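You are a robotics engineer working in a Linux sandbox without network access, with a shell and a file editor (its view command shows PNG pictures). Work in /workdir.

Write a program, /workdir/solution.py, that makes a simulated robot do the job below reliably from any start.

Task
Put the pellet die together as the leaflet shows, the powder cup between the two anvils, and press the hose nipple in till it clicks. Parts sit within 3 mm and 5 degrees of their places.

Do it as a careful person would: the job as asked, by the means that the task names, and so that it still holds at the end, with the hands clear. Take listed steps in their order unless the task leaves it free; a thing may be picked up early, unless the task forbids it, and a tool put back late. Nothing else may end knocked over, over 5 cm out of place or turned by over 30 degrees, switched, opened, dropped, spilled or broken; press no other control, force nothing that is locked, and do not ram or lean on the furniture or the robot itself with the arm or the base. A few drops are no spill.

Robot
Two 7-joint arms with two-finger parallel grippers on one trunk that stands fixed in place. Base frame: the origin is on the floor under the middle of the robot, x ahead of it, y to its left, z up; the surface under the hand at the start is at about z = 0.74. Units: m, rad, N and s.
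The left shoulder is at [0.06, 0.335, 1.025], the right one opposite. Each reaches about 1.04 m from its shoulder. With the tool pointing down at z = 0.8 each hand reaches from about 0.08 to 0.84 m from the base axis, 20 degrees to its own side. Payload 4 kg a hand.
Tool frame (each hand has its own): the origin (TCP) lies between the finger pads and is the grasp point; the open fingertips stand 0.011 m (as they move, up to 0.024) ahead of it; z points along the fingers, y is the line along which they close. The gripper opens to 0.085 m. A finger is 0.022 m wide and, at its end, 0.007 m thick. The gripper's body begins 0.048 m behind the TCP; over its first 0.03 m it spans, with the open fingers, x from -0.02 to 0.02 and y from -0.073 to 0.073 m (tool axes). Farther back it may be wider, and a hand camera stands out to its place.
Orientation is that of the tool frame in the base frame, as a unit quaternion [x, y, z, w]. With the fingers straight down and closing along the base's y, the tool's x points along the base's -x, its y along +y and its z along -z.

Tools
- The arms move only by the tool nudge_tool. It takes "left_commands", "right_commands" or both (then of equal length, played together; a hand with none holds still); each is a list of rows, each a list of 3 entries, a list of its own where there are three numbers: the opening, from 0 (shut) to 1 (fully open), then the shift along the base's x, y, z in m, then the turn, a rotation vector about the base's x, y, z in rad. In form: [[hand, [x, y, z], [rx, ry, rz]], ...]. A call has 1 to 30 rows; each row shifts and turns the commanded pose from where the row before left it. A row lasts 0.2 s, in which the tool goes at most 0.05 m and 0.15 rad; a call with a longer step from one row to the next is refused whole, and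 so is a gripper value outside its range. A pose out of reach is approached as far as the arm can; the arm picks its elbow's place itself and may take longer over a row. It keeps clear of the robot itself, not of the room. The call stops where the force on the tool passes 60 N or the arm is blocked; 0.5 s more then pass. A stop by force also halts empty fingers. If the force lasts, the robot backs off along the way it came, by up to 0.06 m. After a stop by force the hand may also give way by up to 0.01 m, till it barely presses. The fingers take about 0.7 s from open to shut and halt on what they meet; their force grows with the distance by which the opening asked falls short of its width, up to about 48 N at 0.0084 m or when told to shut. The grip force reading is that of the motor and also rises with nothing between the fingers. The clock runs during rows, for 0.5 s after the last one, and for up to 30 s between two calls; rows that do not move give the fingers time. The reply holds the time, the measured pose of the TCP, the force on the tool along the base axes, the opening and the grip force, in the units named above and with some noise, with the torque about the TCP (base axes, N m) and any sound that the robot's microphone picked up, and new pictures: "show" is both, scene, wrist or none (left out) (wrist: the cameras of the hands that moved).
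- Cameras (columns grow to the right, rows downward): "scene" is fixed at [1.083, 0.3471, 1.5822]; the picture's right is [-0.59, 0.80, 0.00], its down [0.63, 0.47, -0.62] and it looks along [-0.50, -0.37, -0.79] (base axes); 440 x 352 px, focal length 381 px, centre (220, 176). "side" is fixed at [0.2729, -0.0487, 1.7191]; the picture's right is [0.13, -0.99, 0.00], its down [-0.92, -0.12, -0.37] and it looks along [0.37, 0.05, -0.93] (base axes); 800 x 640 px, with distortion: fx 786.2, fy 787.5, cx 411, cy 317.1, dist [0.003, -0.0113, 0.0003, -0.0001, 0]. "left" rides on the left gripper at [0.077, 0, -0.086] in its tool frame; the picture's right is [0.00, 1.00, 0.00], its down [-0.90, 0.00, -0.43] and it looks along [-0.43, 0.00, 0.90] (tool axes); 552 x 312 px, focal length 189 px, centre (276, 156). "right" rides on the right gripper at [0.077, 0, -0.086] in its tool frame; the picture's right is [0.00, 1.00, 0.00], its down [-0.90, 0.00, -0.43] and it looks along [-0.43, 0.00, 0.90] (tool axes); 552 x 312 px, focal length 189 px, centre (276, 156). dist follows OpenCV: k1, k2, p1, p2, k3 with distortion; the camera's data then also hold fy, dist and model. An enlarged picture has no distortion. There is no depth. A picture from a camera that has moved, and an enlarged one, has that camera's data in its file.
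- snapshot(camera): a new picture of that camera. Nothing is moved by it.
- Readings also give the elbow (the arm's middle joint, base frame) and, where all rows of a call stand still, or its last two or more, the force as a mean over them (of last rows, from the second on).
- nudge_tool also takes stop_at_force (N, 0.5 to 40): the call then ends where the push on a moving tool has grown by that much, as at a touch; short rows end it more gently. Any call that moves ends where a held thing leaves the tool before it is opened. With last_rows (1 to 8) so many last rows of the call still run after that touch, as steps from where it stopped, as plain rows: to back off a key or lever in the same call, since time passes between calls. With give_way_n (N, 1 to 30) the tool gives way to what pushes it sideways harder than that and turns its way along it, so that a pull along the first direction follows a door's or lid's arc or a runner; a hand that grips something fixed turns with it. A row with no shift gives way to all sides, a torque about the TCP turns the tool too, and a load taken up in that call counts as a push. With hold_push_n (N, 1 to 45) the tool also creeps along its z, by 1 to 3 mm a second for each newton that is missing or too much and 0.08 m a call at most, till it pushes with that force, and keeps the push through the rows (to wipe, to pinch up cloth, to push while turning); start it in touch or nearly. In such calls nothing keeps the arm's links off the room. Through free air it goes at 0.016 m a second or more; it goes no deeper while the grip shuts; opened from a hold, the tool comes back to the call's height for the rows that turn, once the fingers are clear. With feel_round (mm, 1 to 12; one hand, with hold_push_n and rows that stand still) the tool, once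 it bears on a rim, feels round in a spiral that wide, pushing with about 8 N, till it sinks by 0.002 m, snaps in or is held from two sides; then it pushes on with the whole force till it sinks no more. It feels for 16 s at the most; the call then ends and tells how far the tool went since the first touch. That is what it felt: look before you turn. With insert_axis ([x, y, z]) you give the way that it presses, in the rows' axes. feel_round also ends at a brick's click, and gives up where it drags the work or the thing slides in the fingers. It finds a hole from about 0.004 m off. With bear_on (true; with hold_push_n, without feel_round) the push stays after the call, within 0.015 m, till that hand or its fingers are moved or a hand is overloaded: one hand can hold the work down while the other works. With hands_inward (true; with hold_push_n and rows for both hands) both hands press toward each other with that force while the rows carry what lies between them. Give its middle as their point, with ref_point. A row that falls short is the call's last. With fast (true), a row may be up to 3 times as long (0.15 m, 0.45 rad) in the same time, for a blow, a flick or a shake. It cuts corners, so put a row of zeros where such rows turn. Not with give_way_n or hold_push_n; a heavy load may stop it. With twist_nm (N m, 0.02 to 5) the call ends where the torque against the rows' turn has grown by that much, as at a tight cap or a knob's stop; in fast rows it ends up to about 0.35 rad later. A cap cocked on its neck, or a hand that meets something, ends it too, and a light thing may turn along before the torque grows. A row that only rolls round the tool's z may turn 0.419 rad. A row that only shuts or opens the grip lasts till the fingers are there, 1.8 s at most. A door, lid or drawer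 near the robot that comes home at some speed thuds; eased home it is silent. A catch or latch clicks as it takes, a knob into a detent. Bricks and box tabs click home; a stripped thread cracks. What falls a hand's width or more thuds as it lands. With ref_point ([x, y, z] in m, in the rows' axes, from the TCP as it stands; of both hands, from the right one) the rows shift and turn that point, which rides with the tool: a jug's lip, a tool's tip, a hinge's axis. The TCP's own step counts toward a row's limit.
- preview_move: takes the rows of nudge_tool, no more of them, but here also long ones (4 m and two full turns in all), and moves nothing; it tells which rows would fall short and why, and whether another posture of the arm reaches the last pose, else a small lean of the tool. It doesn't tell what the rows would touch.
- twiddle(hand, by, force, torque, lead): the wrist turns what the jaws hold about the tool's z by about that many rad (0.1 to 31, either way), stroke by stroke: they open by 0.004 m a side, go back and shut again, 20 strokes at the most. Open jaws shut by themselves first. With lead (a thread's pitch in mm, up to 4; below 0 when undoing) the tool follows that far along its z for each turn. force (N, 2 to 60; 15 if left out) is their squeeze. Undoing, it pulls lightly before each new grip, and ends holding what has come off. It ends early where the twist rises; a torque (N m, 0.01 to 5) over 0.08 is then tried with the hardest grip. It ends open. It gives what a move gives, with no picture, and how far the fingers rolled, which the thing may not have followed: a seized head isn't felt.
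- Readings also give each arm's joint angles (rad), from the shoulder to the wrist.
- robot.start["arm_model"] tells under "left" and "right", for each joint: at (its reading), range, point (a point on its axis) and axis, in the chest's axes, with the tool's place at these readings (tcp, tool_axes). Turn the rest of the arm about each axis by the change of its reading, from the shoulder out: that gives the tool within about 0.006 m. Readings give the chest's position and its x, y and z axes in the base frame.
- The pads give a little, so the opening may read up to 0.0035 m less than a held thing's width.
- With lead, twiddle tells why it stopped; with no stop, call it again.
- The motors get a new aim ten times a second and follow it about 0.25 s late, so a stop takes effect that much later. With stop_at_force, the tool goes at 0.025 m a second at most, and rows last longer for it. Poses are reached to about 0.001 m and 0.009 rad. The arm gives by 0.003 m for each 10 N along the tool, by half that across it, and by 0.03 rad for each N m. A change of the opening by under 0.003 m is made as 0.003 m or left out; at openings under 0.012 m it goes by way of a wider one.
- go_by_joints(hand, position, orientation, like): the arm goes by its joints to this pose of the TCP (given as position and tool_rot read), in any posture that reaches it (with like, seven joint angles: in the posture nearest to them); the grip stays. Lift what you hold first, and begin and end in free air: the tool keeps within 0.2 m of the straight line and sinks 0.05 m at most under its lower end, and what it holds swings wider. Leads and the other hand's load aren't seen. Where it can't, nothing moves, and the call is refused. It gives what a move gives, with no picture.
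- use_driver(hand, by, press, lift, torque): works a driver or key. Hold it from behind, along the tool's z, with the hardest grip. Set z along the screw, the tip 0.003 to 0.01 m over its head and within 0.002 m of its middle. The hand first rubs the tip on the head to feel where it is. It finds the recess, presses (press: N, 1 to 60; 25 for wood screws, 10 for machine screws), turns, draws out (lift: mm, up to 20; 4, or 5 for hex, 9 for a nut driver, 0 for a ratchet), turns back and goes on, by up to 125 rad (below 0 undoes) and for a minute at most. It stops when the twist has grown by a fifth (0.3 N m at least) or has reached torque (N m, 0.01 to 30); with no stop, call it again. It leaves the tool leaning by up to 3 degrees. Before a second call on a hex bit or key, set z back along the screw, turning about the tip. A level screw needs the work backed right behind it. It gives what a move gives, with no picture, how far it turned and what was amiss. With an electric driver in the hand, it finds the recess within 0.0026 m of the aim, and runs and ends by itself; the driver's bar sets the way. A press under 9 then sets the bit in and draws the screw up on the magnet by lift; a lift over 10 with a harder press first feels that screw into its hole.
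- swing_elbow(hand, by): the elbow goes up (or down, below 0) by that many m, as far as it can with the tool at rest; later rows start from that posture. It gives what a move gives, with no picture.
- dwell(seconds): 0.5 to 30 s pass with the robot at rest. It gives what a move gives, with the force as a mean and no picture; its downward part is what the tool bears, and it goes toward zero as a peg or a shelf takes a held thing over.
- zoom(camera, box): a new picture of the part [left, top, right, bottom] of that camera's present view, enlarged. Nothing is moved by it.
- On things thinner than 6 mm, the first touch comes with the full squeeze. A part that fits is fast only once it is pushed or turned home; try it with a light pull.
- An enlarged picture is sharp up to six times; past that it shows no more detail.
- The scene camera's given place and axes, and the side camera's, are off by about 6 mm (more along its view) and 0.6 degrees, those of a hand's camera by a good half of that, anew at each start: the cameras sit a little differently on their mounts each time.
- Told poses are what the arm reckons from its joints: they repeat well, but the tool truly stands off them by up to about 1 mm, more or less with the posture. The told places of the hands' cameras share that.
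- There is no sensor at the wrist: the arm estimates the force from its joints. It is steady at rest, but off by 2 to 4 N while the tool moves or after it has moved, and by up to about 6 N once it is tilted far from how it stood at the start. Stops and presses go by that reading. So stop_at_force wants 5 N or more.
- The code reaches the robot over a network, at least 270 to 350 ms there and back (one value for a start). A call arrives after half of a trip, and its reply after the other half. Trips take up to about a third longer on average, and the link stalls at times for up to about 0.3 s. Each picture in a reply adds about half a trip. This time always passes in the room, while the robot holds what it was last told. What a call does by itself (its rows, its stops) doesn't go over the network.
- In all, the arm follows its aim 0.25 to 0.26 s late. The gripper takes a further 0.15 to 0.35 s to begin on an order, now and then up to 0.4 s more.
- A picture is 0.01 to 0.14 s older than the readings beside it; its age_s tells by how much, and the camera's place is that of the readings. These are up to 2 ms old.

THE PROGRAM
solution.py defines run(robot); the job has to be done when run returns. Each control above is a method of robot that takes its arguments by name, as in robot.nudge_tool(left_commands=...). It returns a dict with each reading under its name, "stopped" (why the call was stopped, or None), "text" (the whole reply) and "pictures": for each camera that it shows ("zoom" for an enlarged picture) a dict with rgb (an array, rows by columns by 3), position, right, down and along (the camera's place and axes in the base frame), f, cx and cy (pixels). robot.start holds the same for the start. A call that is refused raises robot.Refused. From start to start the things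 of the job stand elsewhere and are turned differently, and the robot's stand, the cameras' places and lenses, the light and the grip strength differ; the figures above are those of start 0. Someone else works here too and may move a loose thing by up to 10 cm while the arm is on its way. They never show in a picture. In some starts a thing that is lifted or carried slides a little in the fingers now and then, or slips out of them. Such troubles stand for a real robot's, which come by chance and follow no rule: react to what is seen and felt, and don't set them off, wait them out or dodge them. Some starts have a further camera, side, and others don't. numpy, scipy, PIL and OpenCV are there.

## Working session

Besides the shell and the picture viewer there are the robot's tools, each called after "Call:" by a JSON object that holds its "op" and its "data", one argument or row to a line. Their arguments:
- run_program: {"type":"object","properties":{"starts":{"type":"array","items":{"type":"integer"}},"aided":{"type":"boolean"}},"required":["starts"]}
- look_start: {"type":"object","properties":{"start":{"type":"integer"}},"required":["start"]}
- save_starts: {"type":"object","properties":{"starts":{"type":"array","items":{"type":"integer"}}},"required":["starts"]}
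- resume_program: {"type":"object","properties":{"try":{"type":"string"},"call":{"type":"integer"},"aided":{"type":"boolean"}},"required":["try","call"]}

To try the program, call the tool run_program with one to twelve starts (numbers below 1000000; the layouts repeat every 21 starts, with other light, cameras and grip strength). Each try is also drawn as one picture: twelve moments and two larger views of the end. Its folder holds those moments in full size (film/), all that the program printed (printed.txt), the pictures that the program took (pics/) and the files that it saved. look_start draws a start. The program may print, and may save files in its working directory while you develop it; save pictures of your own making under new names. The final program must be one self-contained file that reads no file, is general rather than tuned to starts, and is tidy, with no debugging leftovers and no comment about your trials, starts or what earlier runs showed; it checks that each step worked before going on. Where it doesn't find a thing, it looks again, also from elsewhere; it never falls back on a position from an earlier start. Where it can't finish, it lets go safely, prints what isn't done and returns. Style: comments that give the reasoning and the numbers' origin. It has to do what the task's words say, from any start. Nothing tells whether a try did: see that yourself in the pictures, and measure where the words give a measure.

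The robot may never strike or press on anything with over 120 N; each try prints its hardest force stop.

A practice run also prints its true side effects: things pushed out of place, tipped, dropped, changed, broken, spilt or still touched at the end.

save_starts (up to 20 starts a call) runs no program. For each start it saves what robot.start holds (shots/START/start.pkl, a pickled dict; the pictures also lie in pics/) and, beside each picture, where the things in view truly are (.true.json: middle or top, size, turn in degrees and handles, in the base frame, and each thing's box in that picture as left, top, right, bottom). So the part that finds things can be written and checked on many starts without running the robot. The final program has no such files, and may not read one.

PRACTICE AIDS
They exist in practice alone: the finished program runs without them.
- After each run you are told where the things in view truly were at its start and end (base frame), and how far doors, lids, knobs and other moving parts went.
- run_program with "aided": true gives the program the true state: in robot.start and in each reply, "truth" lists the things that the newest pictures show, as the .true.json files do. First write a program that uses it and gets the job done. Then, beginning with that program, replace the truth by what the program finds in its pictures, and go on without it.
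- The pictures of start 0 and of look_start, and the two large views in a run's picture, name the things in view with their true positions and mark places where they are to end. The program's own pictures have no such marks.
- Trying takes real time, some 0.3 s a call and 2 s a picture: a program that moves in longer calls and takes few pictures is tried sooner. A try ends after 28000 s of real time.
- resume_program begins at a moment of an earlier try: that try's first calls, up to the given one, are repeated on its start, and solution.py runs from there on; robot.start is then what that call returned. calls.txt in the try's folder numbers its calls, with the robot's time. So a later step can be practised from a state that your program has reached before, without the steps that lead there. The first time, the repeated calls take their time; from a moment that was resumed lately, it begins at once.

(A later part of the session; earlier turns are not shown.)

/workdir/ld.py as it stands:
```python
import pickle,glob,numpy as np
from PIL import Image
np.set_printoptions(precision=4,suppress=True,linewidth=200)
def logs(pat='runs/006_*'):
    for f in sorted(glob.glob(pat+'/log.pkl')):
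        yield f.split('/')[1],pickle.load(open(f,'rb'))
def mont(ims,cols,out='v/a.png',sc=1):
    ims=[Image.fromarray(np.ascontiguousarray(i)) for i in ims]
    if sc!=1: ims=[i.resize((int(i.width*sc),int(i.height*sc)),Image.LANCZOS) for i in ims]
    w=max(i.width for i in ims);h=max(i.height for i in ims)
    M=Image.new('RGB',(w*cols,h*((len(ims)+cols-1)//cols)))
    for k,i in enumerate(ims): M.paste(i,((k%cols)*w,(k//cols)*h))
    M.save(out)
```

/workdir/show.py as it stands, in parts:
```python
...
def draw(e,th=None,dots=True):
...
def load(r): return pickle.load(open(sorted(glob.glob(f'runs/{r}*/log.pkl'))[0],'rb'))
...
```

Call:
{"op": "run_program", "data": {
  "starts": [1,2,4,5,6,7,8,9],
  "aided": true
}}

```text
start 1: the program ran to its end; ended at 640 s after 370 calls; force stops 0; side effects: none; picture: runs/027_start1/film.png
truly, at the start (base frame, m): die base middle [0.71, -0.08, 0.758], turned -101.0 degrees; base seal middle [0.7, 0.171, 0.756], turned -77.0 degrees; die sleeve middle [0.827, 0.033, 0.769], turned -129.0 degrees; sealing collar middle [0.771, 0.322, 0.745], turned -11.0 degrees; die anvil middle [0.684, -0.262, 0.753], turned -87.0 degrees; die anvil middle [0.748, -0.336, 0.753], turned -87.0 degrees; garnet powder cup middle [0.681, -0.34, 0.752], turned -87.0 degrees; die plunger middle [0.831, -0.132, 0.765], turned -79.0 degrees; hose nipple middle [0.744, -0.261, 0.77], turned -87.0 degrees; anvil board middle [0.741, -0.301, 0.75], turned -87.0 degrees
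truly, at the end (base frame, m): die base middle [0.71, -0.08, 0.758], turned -101.0 degrees; base seal middle [0.711, -0.08, 0.764], turned -107.0 degrees; die sleeve middle [0.71, -0.08, 0.796], turned -127.0 degrees; sealing collar middle [0.771, 0.322, 0.745], turned -11.0 degrees; die anvil middle [0.71, -0.08, 0.783], turned -63.0 degrees; die anvil middle [0.71, -0.08, 0.809], turned -34.0 degrees; garnet powder cup middle [0.71, -0.08, 0.796], turned -29.0 degrees; die plunger middle [0.579, -0.274, 0.756], turned -127.0 degrees; hose nipple middle [0.701, -0.129, 0.773], turned -73.0 degrees; anvil board middle [0.741, -0.301, 0.75], turned -87.0 degrees; sleeve board middle [0.743, 0.213, 0.747], turned -77.0 degrees
Trying again: the die sleeve is no longer where it was.
  lies [('sleeve', [0.851, -0.043, 0.769], 0)]
Trying again: TEST DROP die anvil.
  lies [('anvil', [0.684, -0.262, 0.753], 0), ('anvil', [0.602, 0.084, 0.747], 0)]
Trying again: TEST DROP powder cup.
  lies [('cup', [0.64, 0.116, 0.746], 0)]
Trying again: TEST DROP die plunger.
  lies [('plunger', [0.579, -0.274, 0.756], 90)]
Trying again: the right hand was held up on its way.
  lies [('plunger', [0.579, -0.274, 0.756], 90)]
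Trying again: the right hand was held up on its way.
  lies [('plunger', [0.579, -0.274, 0.756], 90)]
Trying again: the right hand was held up on its way.
  lies [('plunger', [0.579, -0.274, 0.756], 90)]
Trying again: the right hand was held up on its way.
  lies [('plunger', [0.579, -0.274, 0.756], 90)]
Trying again: the right hand was held up on its way.
  lies [('plunger', [0.579, -0.274, 0.756], 90)]
Trying again: the right hand was held up on its way.
  lies [('plunger', [0.579, -0.274, 0.756], 90)]
Trying again: the right hand was held up on its way.
  lies [('plunger', [0.579, -0.274, 0.756], 90)]
Trying again: the die plunger is no longer where it was.
  lies [('plunger', [0.579, -0.274, 0.756], 90)]
Trying again: the right hand was held up on its way.
Not finished: the die plunger could not be fitted. Still to be fitted: die plunger, sealing collar.

start 2: the program ran to its end; ended at 1492 s after 908 calls; force stops 0; side effects: none; picture: runs/027_start2/film.png
truly, at the start (base frame, m): die base middle [0.727, 0.058, 0.758], turned -81.0 degrees; base seal middle [0.709, 0.309, 0.756], turned -93.0 degrees; die sleeve middle [0.691, 0.189, 0.769], turned 179.0 degrees; sealing collar middle [0.618, 0.22, 0.745], turned -90.0 degrees; die anvil middle [0.727, -0.101, 0.753], turned 60.0 degrees; die anvil middle [0.77, -0.188, 0.753], turned -91.0 degrees; garnet powder cup middle [0.703, -0.187, 0.752], turned -91.0 degrees; die plunger middle [0.556, -0.034, 0.765], turned -121.0 degrees; hose nipple middle [0.771, -0.113, 0.77], turned -91.0 degrees; anvil board middle [0.765, -0.153, 0.75], turned -91.0 degrees; sleeve board middle [0.763, 0.338, 0.747], turned -93.0 degrees
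truly, at the end (base frame, m): die base middle [0.656, 0.069, 0.758], turned -75.0 degrees; base seal middle [0.656, 0.069, 0.764], turned -129.0 degrees; die sleeve middle [0.655, 0.069, 0.796], turned 168.0 degrees; sealing collar middle [0.655, 0.069, 0.83], turned -101.0 degrees; die anvil middle [0.656, 0.069, 0.783], turned 65.0 degrees; die anvil middle [0.656, 0.069, 0.809], turned -74.0 degrees; garnet powder cup middle [0.656, 0.069, 0.796], turned -112.0 degrees; die plunger middle [0.655, 0.069, 0.841], turned -147.0 degrees; hose nipple middle [0.669, 0.021, 0.773], turned 106.0 degrees; sleeve board middle [0.76, 0.337, 0.747], turned -93.0 degrees; anvil board middle [0.765, -0.153, 0.75], turned -91.0 degrees
Trying again: TEST DROP hose nipple.
  lies [('nipple', [0.684, -0.281, 0.748], 90)]
Trying again: the hose nipple has slipped out of the fingers.
  lies [('nipple', [0.666, -0.275, 0.748], 90)]
Trying again: the die base has been moved.
Trying again: TEST DROP powder cup.
  lies [('cup', [0.59, -0.213, 0.746], 0)]
Trying again: TEST DROP die plunger.
  lies [('plunger', [0.563, 0.159, 0.756], 90)]
Trying again: the die plunger is no longer where it was.
  lies [('plunger', [0.563, 0.159, 0.756], 90)]
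Trying again: the die plunger is no longer where it was.
  lies [('plunger', [0.563, 0.159, 0.756], 90)]
Trying again: the die plunger is no longer where it was.
  lies [('plunger', [0.563, 0.159, 0.756], 90)]
Trying again: the die plunger is no longer where it was.
  lies [('plunger', [0.563, 0.159, 0.756], 90)]
Trying again: the die plunger is no longer where it was.
  lies [('plunger', [0.563, 0.159, 0.756], 90)]
Trying again: the die plunger is not to be seen.
  lies [('plunger', [0.563, 0.159, 0.756], 90)]

start 4: the program ran to its end; ended at 1099 s after 646 calls; force stops 0; side effects: none; picture: runs/027_start4/film.png
truly, at the start (base frame, m): die base middle [0.696, 0.068, 0.758], turned -105.0 degrees; base seal middle [0.709, 0.34, 0.756], turned -99.0 degrees; die sleeve middle [0.665, 0.216, 0.769], turned 144.0 degrees; sealing collar middle [0.686, 0.417, 0.751], turned 104.0 degrees; die anvil middle [0.705, -0.108, 0.753], turned -90.0 degrees; die anvil middle [0.765, -0.185, 0.753], turned -90.0 degrees; garnet powder cup middle [0.679, -0.179, 0.752], turned 103.0 degrees; die plunger middle [0.811, 0.048, 0.765], turned 121.0 degrees; hose nipple middle [0.765, -0.11, 0.77], turned -90.0 degrees
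truly, at the end (base frame, m): die base middle [0.696, 0.068, 0.758], turned -105.0 degrees; base seal middle [0.696, 0.068, 0.764], turned -129.0 degrees; die sleeve middle [0.696, 0.068, 0.796], turned 132.0 degrees; sealing collar middle [0.696, 0.069, 0.83], turned 76.0 degrees; die anvil middle [0.695, 0.069, 0.809], turned -5.0 degrees; die anvil middle [0.696, 0.068, 0.783], turned -63.0 degrees; garnet powder cup middle [0.695, 0.068, 0.796], turned 64.0 degrees; die plunger middle [0.696, 0.069, 0.841], turned -62.0 degrees; hose nipple middle [0.683, 0.02, 0.773], turned -3.0 degrees; sleeve board middle [0.766, 0.364, 0.747], turned -99.0 degrees; anvil board middle [0.76, -0.15, 0.75], turned -90.0 degrees
Trying again: TEST DROP hose nipple.
  lies [('nipple', [0.635, -0.308, 0.748], 90)]
Trying again: the die anvil has slipped out of the fingers.
  lies [('anvil', [0.684, -0.121, 0.762], 90), ('anvil', [0.765, -0.185, 0.753], 0)]
Trying again: the die anvil has slipped out of the fingers.
  lies [('anvil', [0.684, -0.121, 0.762], 90), ('anvil', [0.765, -0.187, 0.753], 0)]
Trying again: the die anvil has slipped out of the fingers.
  lies [('anvil', [0.574, 0.05, 0.747], 0), ('anvil', [0.765, -0.187, 0.753], 0)]
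Trying again: TEST DROP powder cup.
  lies [('cup', [0.695, -0.017, 0.746], 0)]
Trying again: the powder cup has slipped out of the fingers.
  lies [('cup', [0.676, -0.051, 0.746], 0)]
Trying again: the die anvil has slipped out of the fingers.
  lies [('anvil', [0.568, 0.065, 0.747], 0), ('anvil', [0.696, 0.068, 0.783], 0)]
Trying again: TEST DROP die plunger.
  lies [('plunger', [0.616, 0.324, 0.756], 90)]
Trying again: the die plunger has slipped out of the fingers.
  lies [('plunger', [0.447, -0.046, 0.756], 90)]

start 5: the program ran to its end; ended at 653 s after 379 calls; force stops 0; side effects: none; picture: runs/027_start5/film.png
truly, at the start (base frame, m): die base middle [0.712, -0.081, 0.758], turned -78.0 degrees; base seal middle [0.659, 0.191, 0.756], turned -92.0 degrees; die sleeve middle [0.774, 0.311, 0.773], turned 141.0 degrees; sealing collar middle [0.588, 0.213, 0.748], turned 164.0 degrees; die anvil middle [0.646, -0.272, 0.753], turned -77.0 degrees; die anvil middle [0.722, -0.333, 0.753], turned -77.0 degrees; garnet powder cup middle [0.642, -0.343, 0.752], turned 19.0 degrees; die plunger middle [0.529, -0.227, 0.765], turned 83.0 degrees; hose nipple middle [0.705, -0.26, 0.77], turned -77.0 degrees; anvil board middle [0.71, -0.3, 0.75], turned -77.0 degrees; sleeve board middle [0.713, 0.221, 0.747], turned -92.0 degrees
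truly, at the end (base frame, m): die base middle [0.712, -0.081, 0.758], turned -78.0 degrees; base seal middle [0.712, -0.081, 0.764], turned -121.0 degrees; die sleeve middle [0.712, -0.081, 0.796], turned 110.0 degrees; sealing collar middle [0.713, -0.08, 0.83], turned 139.0 degrees; die anvil middle [0.712, -0.08, 0.783], turned -64.0 degrees; die anvil middle [0.712, -0.081, 0.809], turned -52.0 degrees; garnet powder cup middle [0.712, -0.08, 0.796], turned 74.0 degrees; die plunger middle [0.712, -0.08, 0.841], turned 71.0 degrees; hose nipple middle [0.723, -0.13, 0.773], turned -23.0 degrees; anvil board middle [0.71, -0.3, 0.75], turned -77.0 degrees; sleeve board middle [0.713, 0.221, 0.747], turned -92.0 degrees
Trying again: TEST DROP hose nipple.
  lies [('nipple', [0.547, -0.072, 0.748], 90)]
Trying again: TEST DROP powder cup.
  lies [('cup', [0.604, 0.102, 0.746], 0)]
Trying again: TEST DROP die plunger.
  lies [('plunger', [0.579, -0.103, 0.756], 90)]

start 6: the program ran to its end; ended at 533 s after 308 calls; force stops 0; side effects: none; picture: runs/027_start6/film.png
truly, at the start (base frame, m): die base middle [0.722, 0.028, 0.758], turned -110.0 degrees; base seal middle [0.644, 0.27, 0.756], turned -95.0 degrees; die sleeve middle [0.576, 0.141, 0.769], turned 165.0 degrees; sealing collar middle [0.808, 0.309, 0.751], turned -139.0 degrees; die anvil middle [0.653, -0.139, 0.753], turned -111.0 degrees; die anvil middle [0.681, -0.233, 0.753], turned -111.0 degrees; garnet powder cup middle [0.619, -0.209, 0.752], turned -111.0 degrees; die plunger middle [0.67, 0.167, 0.765], turned -34.0 degrees; hose nipple middle [0.709, -0.163, 0.77], turned -111.0 degrees; anvil board middle [0.689, -0.198, 0.75], turned -111.0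 degrees; sleeve board middle [0.699, 0.297, 0.747], turned -95.0 degrees
truly, at the end (base frame, m): die base middle [0.722, 0.028, 0.758], turned -110.0 degrees; base seal middle [0.723, 0.027, 0.764], turned -128.0 degrees; die sleeve middle [0.723, 0.028, 0.796], turned -82.0 degrees; sealing collar middle [0.724, 0.027, 0.83], turned -160.0 degrees; die anvil middle [0.723, 0.027, 0.809], turned -139.0 degrees; die anvil middle [0.723, 0.028, 0.783], turned -100.0 degrees; garnet powder cup middle [0.722, 0.028, 0.796], turned -98.0 degrees; die plunger middle [0.723, 0.027, 0.841], turned -43.0 degrees; hose nipple middle [0.705, -0.019, 0.773], turned -101.0 degrees; sleeve board middle [0.698, 0.297, 0.747], turned -95.0 degrees; anvil board middle [0.689, -0.198, 0.75], turned -111.0 degrees
Trying again: TEST DROP die sleeve.
  lies [('sleeve', [0.554, 0.119, 0.766], 90)]
Trying again: TEST DROP die anvil.
  lies [('anvil', [0.551, -0.088, 0.747], 0), ('anvil', [0.681, -0.233, 0.753], 0)]
Trying again: the right hand was held up on its way.

start 7: the program ran to its end; ended at 868 s after 502 calls; force stops 0; side effects: none; picture: runs/027_start7/film.png
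truly, at the start (base frame, m): die base middle [0.679, 0.026, 0.758], turned -106.0 degrees; base seal middle [0.614, 0.281, 0.756], turned -99.0 degrees; die sleeve middle [0.797, 0.15, 0.769], turned -65.0 degrees; sealing collar middle [0.789, 0.39, 0.745], turned 142.0 degrees; die anvil middle [0.651, -0.171, 0.753], turned 59.0 degrees; die anvil middle [0.715, -0.235, 0.753], turned -90.0 degrees; garnet powder cup middle [0.648, -0.235, 0.752], turned -90.0 degrees; die plunger middle [0.527, -0.193, 0.765], turned -160.0 degrees; hose nipple middle [0.715, -0.16, 0.77], turned -90.0 degrees; sleeve board middle [0.671, 0.304, 0.747], turned -99.0 degrees; anvil board middle [0.71, -0.2, 0.75], turned -90.0 degrees
truly, at the end (base frame, m): die base middle [0.679, 0.026, 0.758], turned -106.0 degrees; base seal middle [0.679, 0.026, 0.764], turned -133.0 degrees; die sleeve middle [0.679, 0.025, 0.796], turned -92.0 degrees; sealing collar middle [0.679, 0.025, 0.83], turned 109.0 degrees; die anvil middle [0.679, 0.025, 0.809], turned 87.0 degrees; die anvil middle [0.678, 0.025, 0.783], turned -55.0 degrees; garnet powder cup middle [0.679, 0.025, 0.796], turned -24.0 degrees; die plunger middle [0.679, 0.025, 0.841], turned -138.0 degrees; hose nipple middle [0.666, -0.022, 0.773], turned -60.0 degrees; sleeve board middle [0.673, 0.307, 0.747], turned -98.0 degrees; anvil board middle [0.71, -0.2, 0.75], turned -90.0 degrees
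Trying again: the hose nipple has slipped out of the fingers.
Trying again: the right hand was held up on its way.
Trying again: the base seal has slipped out of the fingers.
  lies [('seal', [0.615, 0.196, 0.742], 0)]
Trying again: the base seal is no longer where it was.
  lies [('seal', [0.54, 0.143, 0.742], 0)]
Trying again: TEST DROP die sleeve.
  lies [('sleeve', [0.642, 0.124, 0.766], 90)]
Trying again: the die sleeve is no longer where it was.
  lies [('sleeve', [0.471, 0.041, 0.766], 90)]
Trying again: the die sleeve is not to be seen.
  lies [('sleeve', [0.471, 0.041, 0.766], 90)]
Trying again: the die anvil has slipped out of the fingers.
  lies [('anvil', [0.649, -0.179, 0.753], 0), ('anvil', [0.715, -0.235, 0.753], 0)]
Trying again: TEST DROP powder cup.
  lies [('cup', [0.573, -0.013, 0.746], 0)]

start 8: the program ran to its end; ended at 2297 s after 1288 calls; force stops 0; side effects: none; picture: runs/027_start8/film.png
truly, at the start (base frame, m): die base middle [0.655, -0.011, 0.758], turned -61.0 degrees; base seal middle [0.674, 0.196, 0.756], turned -96.0 degrees; die sleeve middle [0.538, 0.119, 0.769], turned 159.0 degrees; sealing collar middle [0.787, 0.369, 0.745], turned -87.0 degrees; die anvil middle [0.639, -0.191, 0.753], turned -152.0 degrees; die anvil middle [0.7, -0.287, 0.753], turned -95.0 degrees; garnet powder cup middle [0.633, -0.282, 0.752], turned -95.0 degrees; die plunger middle [0.779, -0.025, 0.765], turned -60.0 degrees; hose nipple middle [0.706, -0.212, 0.77], turned -95.0 degrees; anvil board middle [0.698, -0.252, 0.75], turned -95.0 degrees
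truly, at the end (base frame, m): die base middle [0.655, -0.011, 0.758], turned -61.0 degrees; base seal middle [0.655, -0.01, 0.764], turned -134.0 degrees; die sleeve middle [0.655, -0.01, 0.796], turned 115.0 degrees; sealing collar middle [0.787, 0.369, 0.745], turned -87.0 degrees; die anvil middle [0.655, -0.01, 0.783], turned -128.0 degrees; die anvil middle [0.716, -0.39, 0.747], turned -144.0 degrees; garnet powder cup middle [0.459, 0.001, 0.746], turned 125.0 degrees; die plunger middle [0.779, -0.025, 0.765], turned -60.0 degrees; hose nipple middle [0.68, -0.054, 0.773], turned -81.0 degrees; anvil board middle [0.697, -0.251, 0.75], turned -95.0 degrees; sleeve board middle [0.728, 0.222, 0.747], turned -96.0 degrees
Trying again: TEST DROP die sleeve.
  lies [('sleeve', [0.543, 0.121, 0.766], 90)]
Trying again: TEST DROP die anvil.
  lies [('anvil', [0.639, -0.19, 0.753], 0), ('anvil', [0.716, -0.39, 0.747], 180)]
Trying again: TEST DROP powder cup.
  lies [('cup', [0.706, -0.282, 0.752], 180)]
Trying again: the powder cup is no longer where it was.
  lies [('cup', [0.706, -0.282, 0.752], 180)]
Trying again: the powder cup is not to be seen.
  lies [('cup', [0.706, -0.282, 0.752], 180)]
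Trying again: the powder cup has slipped out of the fingers.
  lies [('cup', [0.459, 0.001, 0.746], 180)]
Trying again: the powder cup is not to be seen.
  lies [('cup', [0.459, 0.001, 0.746], 180)]
Trying again: the powder cup is not to be seen.
  lies [('cup', [0.459, 0.001, 0.746], 180)]
Trying again: the powder cup is not to be seen.
  lies [('cup', [0.459, 0.001, 0.746], 180)]
Trying again: the powder cup is no longer where it was.
  lies [('cup', [0.459, 0.001, 0.746], 180)]
Trying again: the powder cup is not to be seen.
  lies [('cup', [0.459, 0.001, 0.746], 180)]
Trying again: the powder cup is no longer where it was.
Not finished: the powder cup could not be fitted. Still to be fitted: powder cup, die anvil, die plunger, sealing collar.

start 9: the program ran to its end; ended at 1096 s after 610 calls; force stops 0; side effects: none; picture: runs/027_start9/film.png
truly, at the start (base frame, m): die base middle [0.685, 0.053, 0.758], turned -93.0 degrees; base seal middle [0.648, 0.254, 0.756], turned -91.0 degrees; die sleeve middle [0.778, 0.234, 0.775], turned -133.0 degrees; sealing collar middle [0.616, 0.43, 0.745], turned 13.0 degrees; die anvil middle [0.644, -0.154, 0.753], turned 92.0 degrees; die anvil middle [0.697, -0.236, 0.753], turned -84.0 degrees; garnet powder cup middle [0.631, -0.243, 0.752], turned -84.0 degrees; die plunger middle [0.784, -0.246, 0.771], turned -100.0 degrees; hose nipple middle [0.689, -0.161, 0.77], turned -84.0 degrees; anvil board middle [0.689, -0.201, 0.75], turned -84.0 degrees; sleeve board middle [0.701, 0.285, 0.747], turned -91.0 degrees
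truly, at the end (base frame, m): die base middle [0.685, 0.053, 0.758], turned -93.0 degrees; base seal middle [0.685, 0.053, 0.764], turned -128.0 degrees; die sleeve middle [0.684, 0.054, 0.796], turned 157.0 degrees; sealing collar middle [0.684, 0.054, 0.83], turned -22.0 degrees; die anvil middle [0.684, 0.054, 0.809], turned 22.0 degrees; die anvil middle [0.684, 0.054, 0.783], turned -55.0 degrees; garnet powder cup middle [0.685, 0.054, 0.796], turned -81.0 degrees; die plunger middle [0.684, 0.054, 0.841], turned -75.0 degrees; hose nipple middle [0.682, 0.003, 0.773], turned -70.0 degrees; sleeve board middle [0.7, 0.284, 0.747], turned -91.0 degrees; anvil board middle [0.689, -0.201, 0.75], turned -84.0 degrees
Trying again: TEST DROP die sleeve.
  lies [('sleeve', [0.573, -0.005, 0.766], 90)]
Trying again: TEST DROP die anvil.
  lies [('anvil', [0.727, 0.163, 0.747], 180), ('anvil', [0.697, -0.236, 0.753], 0)]
Trying again: TEST DROP powder cup.
  lies [('cup', [0.833, -0.181, 0.756], 90)]
Trying again: the powder cup is no longer where it was.
  lies [('cup', [0.833, -0.181, 0.756], 90)]
Trying again: the powder cup is no longer where it was.
  lies [('cup', [0.833, -0.181, 0.756], 90)]
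Trying again: the powder cup is not to be seen.
  lies [('cup', [0.833, -0.181, 0.756], 90)]
```

```bash
cd /workdir; for s in 1 6 7; do echo == $s; grep -h "held up" -B3 runs/027_start$s/log.txt | grep -v "^--" | sed 's/, / /g; s/nudge //' | cut -c1-330 | head -9; done
```

```text
== 1
>>   lies [('plunger' [0.579 -0.274 0.756] 90)]
PLAN die plunger right [12. 28.]
  #234 t378.1 r n17 ask44.0  [0.8566 -0.1672 1.0583] F [-0.7 -0.3 -0.3] o 0.044 g 0.0 right hand out of reach approached as far as the arm can: row 10 (row 10: joint 4 at its end (1 is at the shoulder); short by 0.03 m and 0.017 rad) J [0.2 1.1 0.5 0.1 -0.4 1.5 -0.0]
>> Trying again: the right hand was held up on its way.
>>   lies [('plunger' [0.579 -0.274 0.756] 90)]
PLAN die plunger right [33. 28.]
  #265 t433.9 r n17 ask44.0  [0.8503 -0.1763 1.0581] F [-1.1 -1.3 -0.2] o 0.044 g 0.1 right hand out of reach approached as far as the arm can: row 9 (row 9: joint 4 at its end (1 is at the shoulder); short by 0.011 m and 0.017 rad) J [0.1 1.1 0.3 0.0 -0.5 1.5 0.3]
>> Trying again: the right hand was held up on its way.
>>   lies [('plunger' [0.579 -0.274 0.756] 90)]
== 6
  #233 t412.0 r n3 ask28.5  [0.6172 -0.2093 0.7999] F [-0.2 -0.6 -2.9] o 0.0316 g 18.2  J [0.2 0.7 -0.1 1.7 0.1 0.4 -0.1]
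  #234 MEAS check_hold cup ok sup 0.96 top [ 0.618  -0.2086  0.7803] d [ 0.7 -0.2  0.3] lean 0.4 err [-1.   0.4  0.3] tt 0
  #235 t416.2 r n13 ask28.5  [0.5611 -0.2681 0.8694] F [5.5 -1.0 -5.1] o 0.0316 g 17.7 right hand out of reach approached as far as the arm can: row 10 (row 10: joint 4 at its end (1 is at the shoulder); short by 0.013 m and 0.122 rad) J [-0.1 0.7 -0.2 2.5 0.1 -1.1 0.1]
>> Trying again: the right hand was held up on its way.
== 7
  #56 t97.9 r n3 ask0.0  [0.7127 -0.1601 0.8129] F [1.0 1.1 -1.5] o 0.016 g 56.2  J [0.1 1.0 -0.5 1.2 0.7 0.8 -0.8]
  #57 MEAS check_hold nipple ok sup 0.86 top [ 0.7135 -0.1595  0.8115] d [-0.7 -0.9 -0.8] lean 0.8 err [-1.3  0.7 -1. ] tt 0
  #58 t102.6 r n11 ask0.0  [0.5546 -0.2634 0.8605] F [0.7 0.1 1.4] o 0.016 g 56.6 right hand out of reach approached as far as the arm can: row 10 (row 10: joint 4 at its end (1 is at the shoulder); short by 0.028 m and 0.122 rad) J [1.3 1.3 1.3 2.5 0.2 -1.0 -1.4]
>> Trying again: the right hand was held up on its way.
```

```bash
cd /workdir && echo == 2; ./lg 027_start2 | sed -n '/TEST DROP die plunger/,$p' | grep "ANY.*sup 0.[7-9]\|PLAN\|aim_at\|>> T" | head -36 | cut -c1-150; echo == 8;  ./lg 027_start8 | sed -n '/TEST DROP powder/,$p' | grep "ANY.*\(sup 0.[7-9]\|at . 0.7[01].* -0.2[78]\|at .0.4[56]\)\|PLAN\|aim_at\|>> T" | head -50 | cut -c1-150
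```

```text
== 2
>> Trying again: TEST DROP die plunger.
#366 ANY die plunger at [0.5624 0.1656 0.756 ] sup 0.93 mid [0.5603 0.157  0.7561] lean 91 [([0.563 0.159 0.756] 90)]
PLAN die plunger left [-14.  16.]
#373 MEAS aim_at plunger ok sup 0.75 top [0.586  0.1526 0.7549] d [ 1.5  1.9 -0.8] lean 90.6 err [-1.2 -0.2 -0.9] tt 90
#375 MEAS aim_at plunger ok sup 0.78 top [0.5843 0.1541 0.7409] d [ -1.7   1.4 -13.9] lean 92.9 err [ -2.9   1.2 -13.8] tt 90
>> Trying again: the die plunger is no longer where it was.
#401 ANY die plunger at [0.5619 0.1657 0.756 ] sup 0.94 mid [0.5606 0.1571 0.756 ] lean 91 [([0.563 0.159 0.756] 90)]
#421 ANY die plunger at [0.559  0.1653 0.756 ] sup 0.92 mid [0.5604 0.1578 0.7556] lean 90 [([0.563 0.159 0.756] 90)]
#430 ANY die plunger at [0.597  0.2373 0.756 ] sup 0.89 mid [0.6151 0.2218 0.7567] lean 12 [([0.563 0.159 0.756] 90)]
#441 ANY die plunger at [ 0.3748 -0.0202  0.756 ] sup 0.73 mid [ 0.3768 -0.0347  0.7812] lean 105 [([0.563 0.159 0.756] 90)]
PLAN die plunger right [82. 16.]
#443 MEAS aim_at plunger NO sup 0.37 top [ 0.3877 -0.0034  0.7761] d [14.2 55.2  1.5] lean 84.9 err [-175.2 -187.3   17.9] tt 90
>> Trying again: the die plunger is no longer where it was.
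#472 ANY die plunger at [0.563  0.1642 0.756 ] sup 0.91 mid [0.5604 0.1569 0.756 ] lean 91 [([0.563 0.159 0.756] 90)]
#490 ANY die plunger at [0.558 0.165 0.756] sup 0.92 mid [0.5602 0.1575 0.7556] lean 90 [([0.563 0.159 0.756] 90)]
#499 ANY die plunger at [0.596 0.237 0.756] sup 0.84 mid [0.6151 0.2213 0.7563] lean 12 [([0.563 0.159 0.756] 90)]
#500 ANY die plunger at [0.374 0.007 0.756] sup 0.77 mid [0.3758 0.0065 0.7861] lean 100 [([0.563 0.159 0.756] 90)]
PLAN die plunger left [-85.  16.]
#502 MEAS aim_at plunger NO sup 0.31 top [ 0.3865 -0.0253  0.7772] d [ 13.  -56.4  -4.6] lean 91.1 err [-176.6 -159.3   21.7] tt 90
>> Trying again: the die plunger is no longer where it was.
#529 ANY die plunger at [0.5628 0.164  0.756 ] sup 0.91 mid [0.5606 0.157  0.7569] lean 90 [([0.563 0.159 0.756] 90)]
#548 ANY die plunger at [0.5589 0.1645 0.756 ] sup 0.94 mid [0.5605 0.1576 0.7559] lean 89 [([0.563 0.159 0.756] 90)]
#556 ANY die plunger at [0.5969 0.2365 0.756 ] sup 0.84 mid [0.615  0.2212 0.7564] lean 11 [([0.563 0.159 0.756] 90)]
#579 ANY die plunger at [0.5588 0.1595 0.756 ] sup 0.86 mid [0.5607 0.1561 0.758 ] lean 89 [([0.563 0.159 0.756] 90)]
#587 ANY die plunger at [0.5653 0.1678 0.756 ] sup 0.86 mid [0.5609 0.1563 0.7563] lean 89 [([0.563 0.159 0.756] 90)]
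#599 ANY die plunger at [0.555  0.1578 0.756 ] sup 0.93 mid [0.5636 0.1582 0.7564] lean 90 [([0.563 0.159 0.756] 90)]
#611 ANY die plunger at [0.5638 0.1675 0.756 ] sup 0.91 mid [0.5614 0.1563 0.7546] lean 90 [([0.563 0.159 0.756] 90)]
#621 ANY die plunger at [ 0.3685 -0.2103  0.756 ] sup 0.81 mid [ 0.3646 -0.2236  0.7635] lean 103 [([0.563 0.159 0.756] 90)]
PLAN die plunger left [-97.  16.]
#627 MEAS aim_at plunger NO sup 0.17 top [ 0.3604 -0.1983  0.7545] d [-1.4 49.5 -3.5] lean 87.5 err [-206.2 -382.    -2.6] tt 90
>> Trying again: the die plunger is no longer where it was.
#652 ANY die plunger at [0.5618 0.1654 0.756 ] sup 0.94 mid [0.5607 0.1569 0.7562] lean 90 [([0.563 0.159 0.756] 90)]
#672 ANY die plunger at [0.5573 0.1652 0.756 ] sup 0.93 mid [0.5607 0.1576 0.7555] lean 90 [([0.563 0.159 0.756] 90)]
#682 ANY die plunger at [0.3733 0.4252 0.756 ] sup 0.74 mid [0.3643 0.4275 0.7642] lean 106 [([0.563 0.159 0.756] 90)]
#683 ANY die plunger at [0.5973 0.2372 0.756 ] sup 0.85 mid [0.6154 0.2214 0.7562] lean 12 [([0.563 0.159 0.756] 90)]
PLAN die plunger right [82. 28.]
== 8
>> Trying again: TEST DROP powder cup.
#262 ANY powder cup at [0.6257 0.249  0.756 ] sup 0.89 mid [0.628  0.2501 0.7603] lean 90 [([0.706 -0.282 0.752] 180)]
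#273 ANY powder cup at [ 0.7088 -0.0362  0.756 ] None [([0.706 -0.282 0.752] 180)]
#275 ANY powder cup at [ 0.7068 -0.2802  0.756 ] sup 0.81 mid [ 0.71   -0.2841  0.7354] lean 16 [([0.706 -0.282 0.752] 180)]
#277 ANY powder cup at [ 0.5988 -0.2622  0.756 ] sup 0.91 mid [ 0.5995 -0.2472  0.7562] lean 93 [([0.706 -0.282 0.752] 180)]
#278 ANY powder cup at [ 0.5988 -0.2322  0.756 ] sup 0.86 mid [ 0.6017 -0.2208  0.7555] lean 93 [([0.706 -0.282 0.752] 180)]
PLAN powder cup right [ 4. 16.]
#285 MEAS aim_at cup ok sup 0.80 top [ 0.7075 -0.281   0.7351] d [-3.9  4.1  5.5] lean 171.2 err [  0.6   0.9 -11. ] tt 180
>> Trying again: the powder cup is no longer where it was.
#309 ANY powder cup at [0.6228 0.226  0.756 ] sup 0.93 mid [0.6243 0.214  0.7529] lean 91 [([0.706 -0.282 0.752] 180)]
#321 ANY powder cup at [ 0.7089 -0.0368  0.756 ] None [([0.706 -0.282 0.752] 180)]
#322 ANY powder cup at [ 0.7069 -0.2808  0.756 ] sup 0.74 mid [ 0.7077 -0.2828  0.7401] lean 8 [([0.706 -0.282 0.752] 180)]
#324 ANY powder cup at [ 0.5989 -0.2628  0.756 ] sup 0.90 mid [ 0.5985 -0.2572  0.7548] lean 93 [([0.706 -0.282 0.752] 180)]
#325 ANY powder cup at [ 0.5989 -0.2168  0.756 ] sup 0.87 mid [ 0.6017 -0.2209  0.7536] lean 93 [([0.706 -0.282 0.752] 180)]
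#335 ANY powder cup at [ 0.7075 -0.0339  0.756 ] None [([0.706 -0.282 0.752] 180)]
#338 ANY powder cup at [0.6215 0.2361 0.756 ] sup 0.87 mid [0.6245 0.2473 0.7681] lean 98 [([0.706 -0.282 0.752] 180)]
#346 ANY powder cup at [ 0.7028 -0.009   0.756 ] None [([0.706 -0.282 0.752] 180)]
#347 ANY powder cup at [ 0.7028 -0.281   0.756 ] sup 0.77 mid [ 0.7052 -0.2809  0.7545] lean 1 [([0.706 -0.282 0.752] 180)]
#348 ANY powder cup at [ 0.7068 -0.049   0.756 ] None [([0.706 -0.282 0.752] 180)]
#350 ANY powder cup at [ 0.5968 -0.229   0.756 ] sup 0.94 mid [ 0.5996 -0.2225  0.7636] lean 95 [([0.706 -0.282 0.752] 180)]
#352 ANY powder cup at [ 0.7048 -0.335   0.756 ] None [([0.706 -0.282 0.752] 180)]
#354 ANY powder cup at [ 0.6908 -0.385   0.756 ] sup 0.88 mid [ 0.7092 -0.3813  0.763 ] lean 29 [([0.706 -0.282 0.752] 180)]
#362 ANY powder cup at [ 0.7048 -0.039   0.756 ] None [([0.706 -0.282 0.752] 180)]
#367 ANY powder cup at [ 0.5968 -0.227   0.756 ] sup 0.87 mid [ 0.598  -0.2161  0.7615] lean 89 [([0.706 -0.282 0.752] 180)]
#368 ANY powder cup at [0.6208 0.227  0.756 ] sup 0.85 mid [0.6281 0.2421 0.7587] lean 93 [([0.706 -0.282 0.752] 180)]
#376 ANY powder cup at [0.6249 0.2197 0.756 ] sup 0.87 mid [0.6245 0.2257 0.7654] lean 92 [([0.706 -0.282 0.752] 180)]
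#377 ANY powder cup at [0.6269 0.2457 0.756 ] sup 0.86 mid [0.6276 0.2545 0.7584] lean 92 [([0.706 -0.282 0.752] 180)]
#378 ANY powder cup at [0.7569 0.3897 0.756 ] sup 0.78 mid [0.7845 0.3682 0.7444] lean 22 [([0.706 -0.282 0.752] 180)]
#386 ANY powder cup at [ 0.7072 -0.2756  0.756 ] sup 0.73 mid [ 0.7032 -0.2822  0.7635] lean 23 [([0.706 -0.282 0.752] 180)]
#387 ANY powder cup at [ 0.5992 -0.2276  0.756 ] sup 0.91 mid [ 0.6023 -0.2255  0.7551] lean 95 [([0.706 -0.282 0.752] 180)]
#388 ANY powder cup at [ 0.5972 -0.2616  0.756 ] sup 0.84 mid [ 0.5995 -0.2542  0.7528] lean 95 [([0.706 -0.282 0.752] 180)]
#398 ANY powder cup at [ 0.7046 -0.2805  0.756 ] sup 0.62 mid [ 0.7057 -0.2815  0.7507] lean 0 [([0.706 -0.282 0.752] 180)]
#399 ANY powder cup at [ 0.7046 -0.0425  0.756 ] None [([0.706 -0.282 0.752] 180)]
#400 ANY powder cup at [0.6246 0.2395 0.756 ] sup 0.81 mid [0.6295 0.2354 0.7635] lean 97 [([0.706 -0.282 0.752] 180)]
#401 ANY powder cup at [ 0.5986 -0.2305  0.756 ] sup 0.82 mid [ 0.5985 -0.2123  0.7679] lean 82 [([0.706 -0.282 0.752] 180)]
#406 ANY powder cup at [ 0.7086 -0.1665  0.756 ] None [([0.706 -0.282 0.752] 180)]
#410 ANY powder cup at [0.6234 0.2247 0.756 ] sup 0.79 mid [0.6205 0.2304 0.7704] lean 79 [([0.706 -0.282 0.752] 180)]
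#419 ANY powder cup at [ 0.7059 -0.2815  0.756 ] sup 0.63 mid [ 0.7072 -0.2808  0.7515] lean 2 [([0.706 -0.282 0.752] 180)]
#420 ANY powder cup at [ 0.5939 -0.2595  0.756 ] sup 0.82 mid [ 0.5975 -0.264   0.7617] lean 92 [([0.706 -0.282 0.752] 180)]
#421 ANY powder cup at [ 0.5959 -0.2395  0.756 ] sup 0.85 mid [ 0.5974 -0.2648  0.7635] lean 92 [([0.706 -0.282 0.752] 180)]
#426 ANY powder cup at [ 0.6919 -0.3815  0.756 ] sup 0.93 mid [ 0.7171 -0.389   0.7468] lean 2 [([0.706 -0.282 0.752] 180)]
>> Trying again: the powder cup is not to be seen.
#459 ANY powder cup at [0.625  0.2545 0.756 ] sup 0.89 mid [0.6284 0.2504 0.762 ] lean 90 [([0.706 -0.282 0.752] 180)]
#460 ANY powder cup at [0.623  0.2105 0.756 ] sup 0.92 mid [0.6245 0.2141 0.7526] lean 91 [([0.706 -0.282 0.752] 180)]
#471 ANY powder cup at [ 0.7085 -0.0354  0.756 ] None [([0.706 -0.282 0.752] 180)]
#472 ANY powder cup at [ 0.7065 -0.2814  0.756 ] sup 0.72 mid [ 0.7078 -0.2829  0.7397] lean 8 [([0.706 -0.282 0.752] 180)]
#475 ANY powder cup at [ 0.5985 -0.2594  0.756 ] sup 0.92 mid [ 0.5995 -0.2474  0.7554] lean 93 [([0.706 -0.282 0.752] 180)]
#485 ANY powder cup at [ 0.7072 -0.0339  0.756 ] None [([0.706 -0.282 0.752] 180)]
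#488 ANY powder cup at [0.6212 0.2361 0.756 ] sup 0.86 mid [0.6243 0.2474 0.7681] lean 82 [([0.706 -0.282 0.752] 180)]
#497 ANY powder cup at [ 0.7011 -0.0113  0.756 ] None [([0.706 -0.282 0.752] 180)]
```

```bash
cd /workdir && ./lg 027_start1 | sed -n '/TEST DROP die plunger/,$p' | grep "ANY\|PLAN\|search plunger" | head -8 | cut -c1-150;  ./lg 027_start7 | sed -n '/TEST DROP die sleeve/,$p' | grep "PLAN\|aim_at\|>> T" | head -12 | cut -c1-150; ./lg 027_start9 | sed -n '/TEST DROP powder/,$p' | grep "ANY.*mid .[ ]*0.8[23]\|PLAN\|aim_at\|>> T" | head -24 | cut -c1-150; python - <<'E'
from show import *
ims=[]
for r,cs,tags in (('027_start8',(275,322,347,386,398),('any',)),('027_start8',(285,),('meas',)),('027_start2',(373,375),('meas',)),('027_start2',(441,621),('any',))):
    L=load(r); ims+=[draw(e) for e in L if e['call'] in cs and e['tag'] in tags]
L=load('027_start1'); ims+=[draw(e) for e in L if e['tag']=='meas' and e['ok'] and e['who']=='search' and 225<e['call']<234]
mont(ims,4,'v/a.png',0.7)
E
```

```text
#233 MEAS search plunger ok sup 0.70 top [ 0.9126 -0.1585  0.8116] d [-13.2  -2.7  15.6] lean 8.4 err [337.2 114.7  30.9] tt 90
PLAN die plunger right [12. 28.]
#250 MEAS search plunger NO sup 0.26 top [ 0.6895 -0.1277  0.7893] d [ 2.5  4.2 -6.7] lean 8.8 err [106.7 147.    8.5] tt 90
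#254 ANY die plunger at [ 0.7103 -0.0161  0.756 ] None [([0.579 -0.274 0.756] 90)]
#255 ANY die plunger at [0.7383 0.2959 0.756 ] sup 0.62 mid [0.7577 0.3141 0.7596] lean 9 [([0.579 -0.274 0.756] 90)]
#256 ANY die plunger at [0.6483 0.1799 0.756 ] None [([0.579 -0.274 0.756] 90)]
#257 ANY die plunger at [0.8543 0.0419 0.756 ] None [([0.579 -0.274 0.756] 90)]
#258 ANY die plunger at [0.6403 0.2639 0.756 ] None [([0.579 -0.274 0.756] 90)]
>> Trying again: TEST DROP die sleeve.
PLAN die sleeve left [-62.  16.]
#177 MEAS aim_at sleeve ok sup 0.97 top [0.668  0.1366 0.7665] d [-0.5  0.2 -0.5] lean 90.0 err [ 0.3 -0.8  0.5] tt 90
#179 MEAS aim_at sleeve ok sup 0.86 top [0.6677 0.1367 0.7661] d [-0.3  0.1 -0.4] lean 89.9 err [ 0.  -0.8  0.1] tt 90
#188 MEAS aim_at sleeve NO sup 0.31 top [0.4661 0.0094 0.7641] d [  5.9 -59.5  -1.9] lean 85.3 err [-4.7 -2.7 -4.3] tt 90
>> Trying again: the die sleeve is no longer where it was.
>> Trying again: the die sleeve is not to be seen.
#334 MEAS aim_at sleeve ok sup 0.93 top [0.4711 0.0695 0.766 ] d [-0.9  0.2 -0.3] lean 89.7 err [ 0.3 -0.5 -0.2] tt 90
#336 MEAS aim_at sleeve ok sup 0.93 top [0.4711 0.0692 0.7658] d [ 0.  -0.4 -0.1] lean 89.8 err [ 0.3 -0.8 -0.3] tt 90
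PLAN die sleeve left [-36.  16.]
#345 MEAS aim_at sleeve ok sup 1.00 top [0.4602 0.0398 0.7984] d [ 0.5 -0.8  0.3] lean 0.4 err [ 0.4 -1.2  0.4] tt 180
#347 MEAS aim_at sleeve ok sup 0.98 top [0.4604 0.0399 0.7985] d [0.2 0.1 0.1] lean 0.1 err [ 0.4 -1.1  0.5] tt 180
>> Trying again: TEST DROP powder cup.
#268 ANY powder cup at [ 0.8239 -0.1773  0.756 ] sup 0.84 mid [ 0.8322 -0.1815  0.7557] lean 92 [([0.833 -0.181 0.756] 90)]
PLAN powder cup right [-29.  24.]
#278 MEAS aim_at cup ok sup 0.98 top [ 0.8383 -0.1827  0.7403] d [  0.9   1.8 -15.6] lean 90.2 err [  0.    1.1 -15.7] tt 90
>> Trying again: the powder cup is no longer where it was.
#316 ANY powder cup at [ 0.8245 -0.1785  0.756 ] sup 0.83 mid [ 0.832  -0.1812  0.7559] lean 92 [([0.833 -0.181 0.756] 90)]
PLAN powder cup right [22. 32.]
#325 MEAS aim_at cup NO sup 0.29 top [ 0.8703 -0.0888  0.7595] d [-14.3   0.5   2. ] lean 47.0 err [41.7 92.3 -0.6] tt 90
>> Trying again: the powder cup is no longer where it was.
#363 ANY powder cup at [ 0.8235 -0.1785  0.756 ] sup 0.78 mid [ 0.8322 -0.1811  0.7555] lean 91 [([0.833 -0.181 0.756] 90)]
#396 ANY powder cup at [ 0.8251 -0.1655  0.756 ] sup 0.73 mid [ 0.8319 -0.1795  0.7524] lean 89 [([0.833 -0.181 0.756] 90)]
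#420 ANY powder cup at [ 0.8206 -0.1831  0.756 ] sup 0.80 mid [ 0.831  -0.1816  0.7568] lean 90 [([0.833 -0.181 0.756] 90)]
>> Trying again: the powder cup is not to be seen.
#497 ANY powder cup at [ 0.8231 -0.1782  0.756 ] sup 0.80 mid [ 0.8317 -0.1811  0.7562] lean 92 [([0.833 -0.181 0.756] 90)]
PLAN powder cup right [61. 32.]
#507 MEAS aim_at cup ok sup 0.88 top [ 0.8378 -0.1837  0.7557] d [ 0.9  0.3 -0.8] lean 89.8 err [-0.5  0.1 -0.4] tt 90
#509 MEAS aim_at cup ok sup 0.88 top [ 0.8377 -0.1836  0.7555] d [-0.1  0.1 -0.2] lean 90.0 err [-0.7  0.2 -0.5] tt 90
#518 MEAS aim_at cup ok sup 0.56 top [ 0.4648 -0.0056  0.7566] d [ 5.2 -0.2  0.6] lean 91.3 err [-4.2  0.4  0.8] tt 90
#520 MEAS aim_at cup ok sup 0.75 top [ 0.469  -0.0049  0.7519] d [ 4.2  0.7 -4.7] lean 90.0 err [ 0.1  1.1 -4.1] tt 90
PLAN powder cup left [-40.  16.]
#530 MEAS aim_at cup ok sup 1.00 top [0.4583 0.006  0.7522] d [-1.8  7.4  0.2] lean 0.5 err [-0.7  1.   0.2] tt 0
#532 MEAS aim_at cup ok sup 0.89 top [0.4586 0.0059 0.7523] d [ 0.3 -0.1  0.1] lean 0.3 err [-0.3  0.9  0.3] tt 0
PLAN die anvil left [-14.  16.]
#549 MEAS aim_at anvil ok sup 0.98 top [0.7257 0.1639 0.7531] d [-0.  -1.2  2.7] lean 2.1 err [-1.2  1.1 -0.9] tt 180
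```

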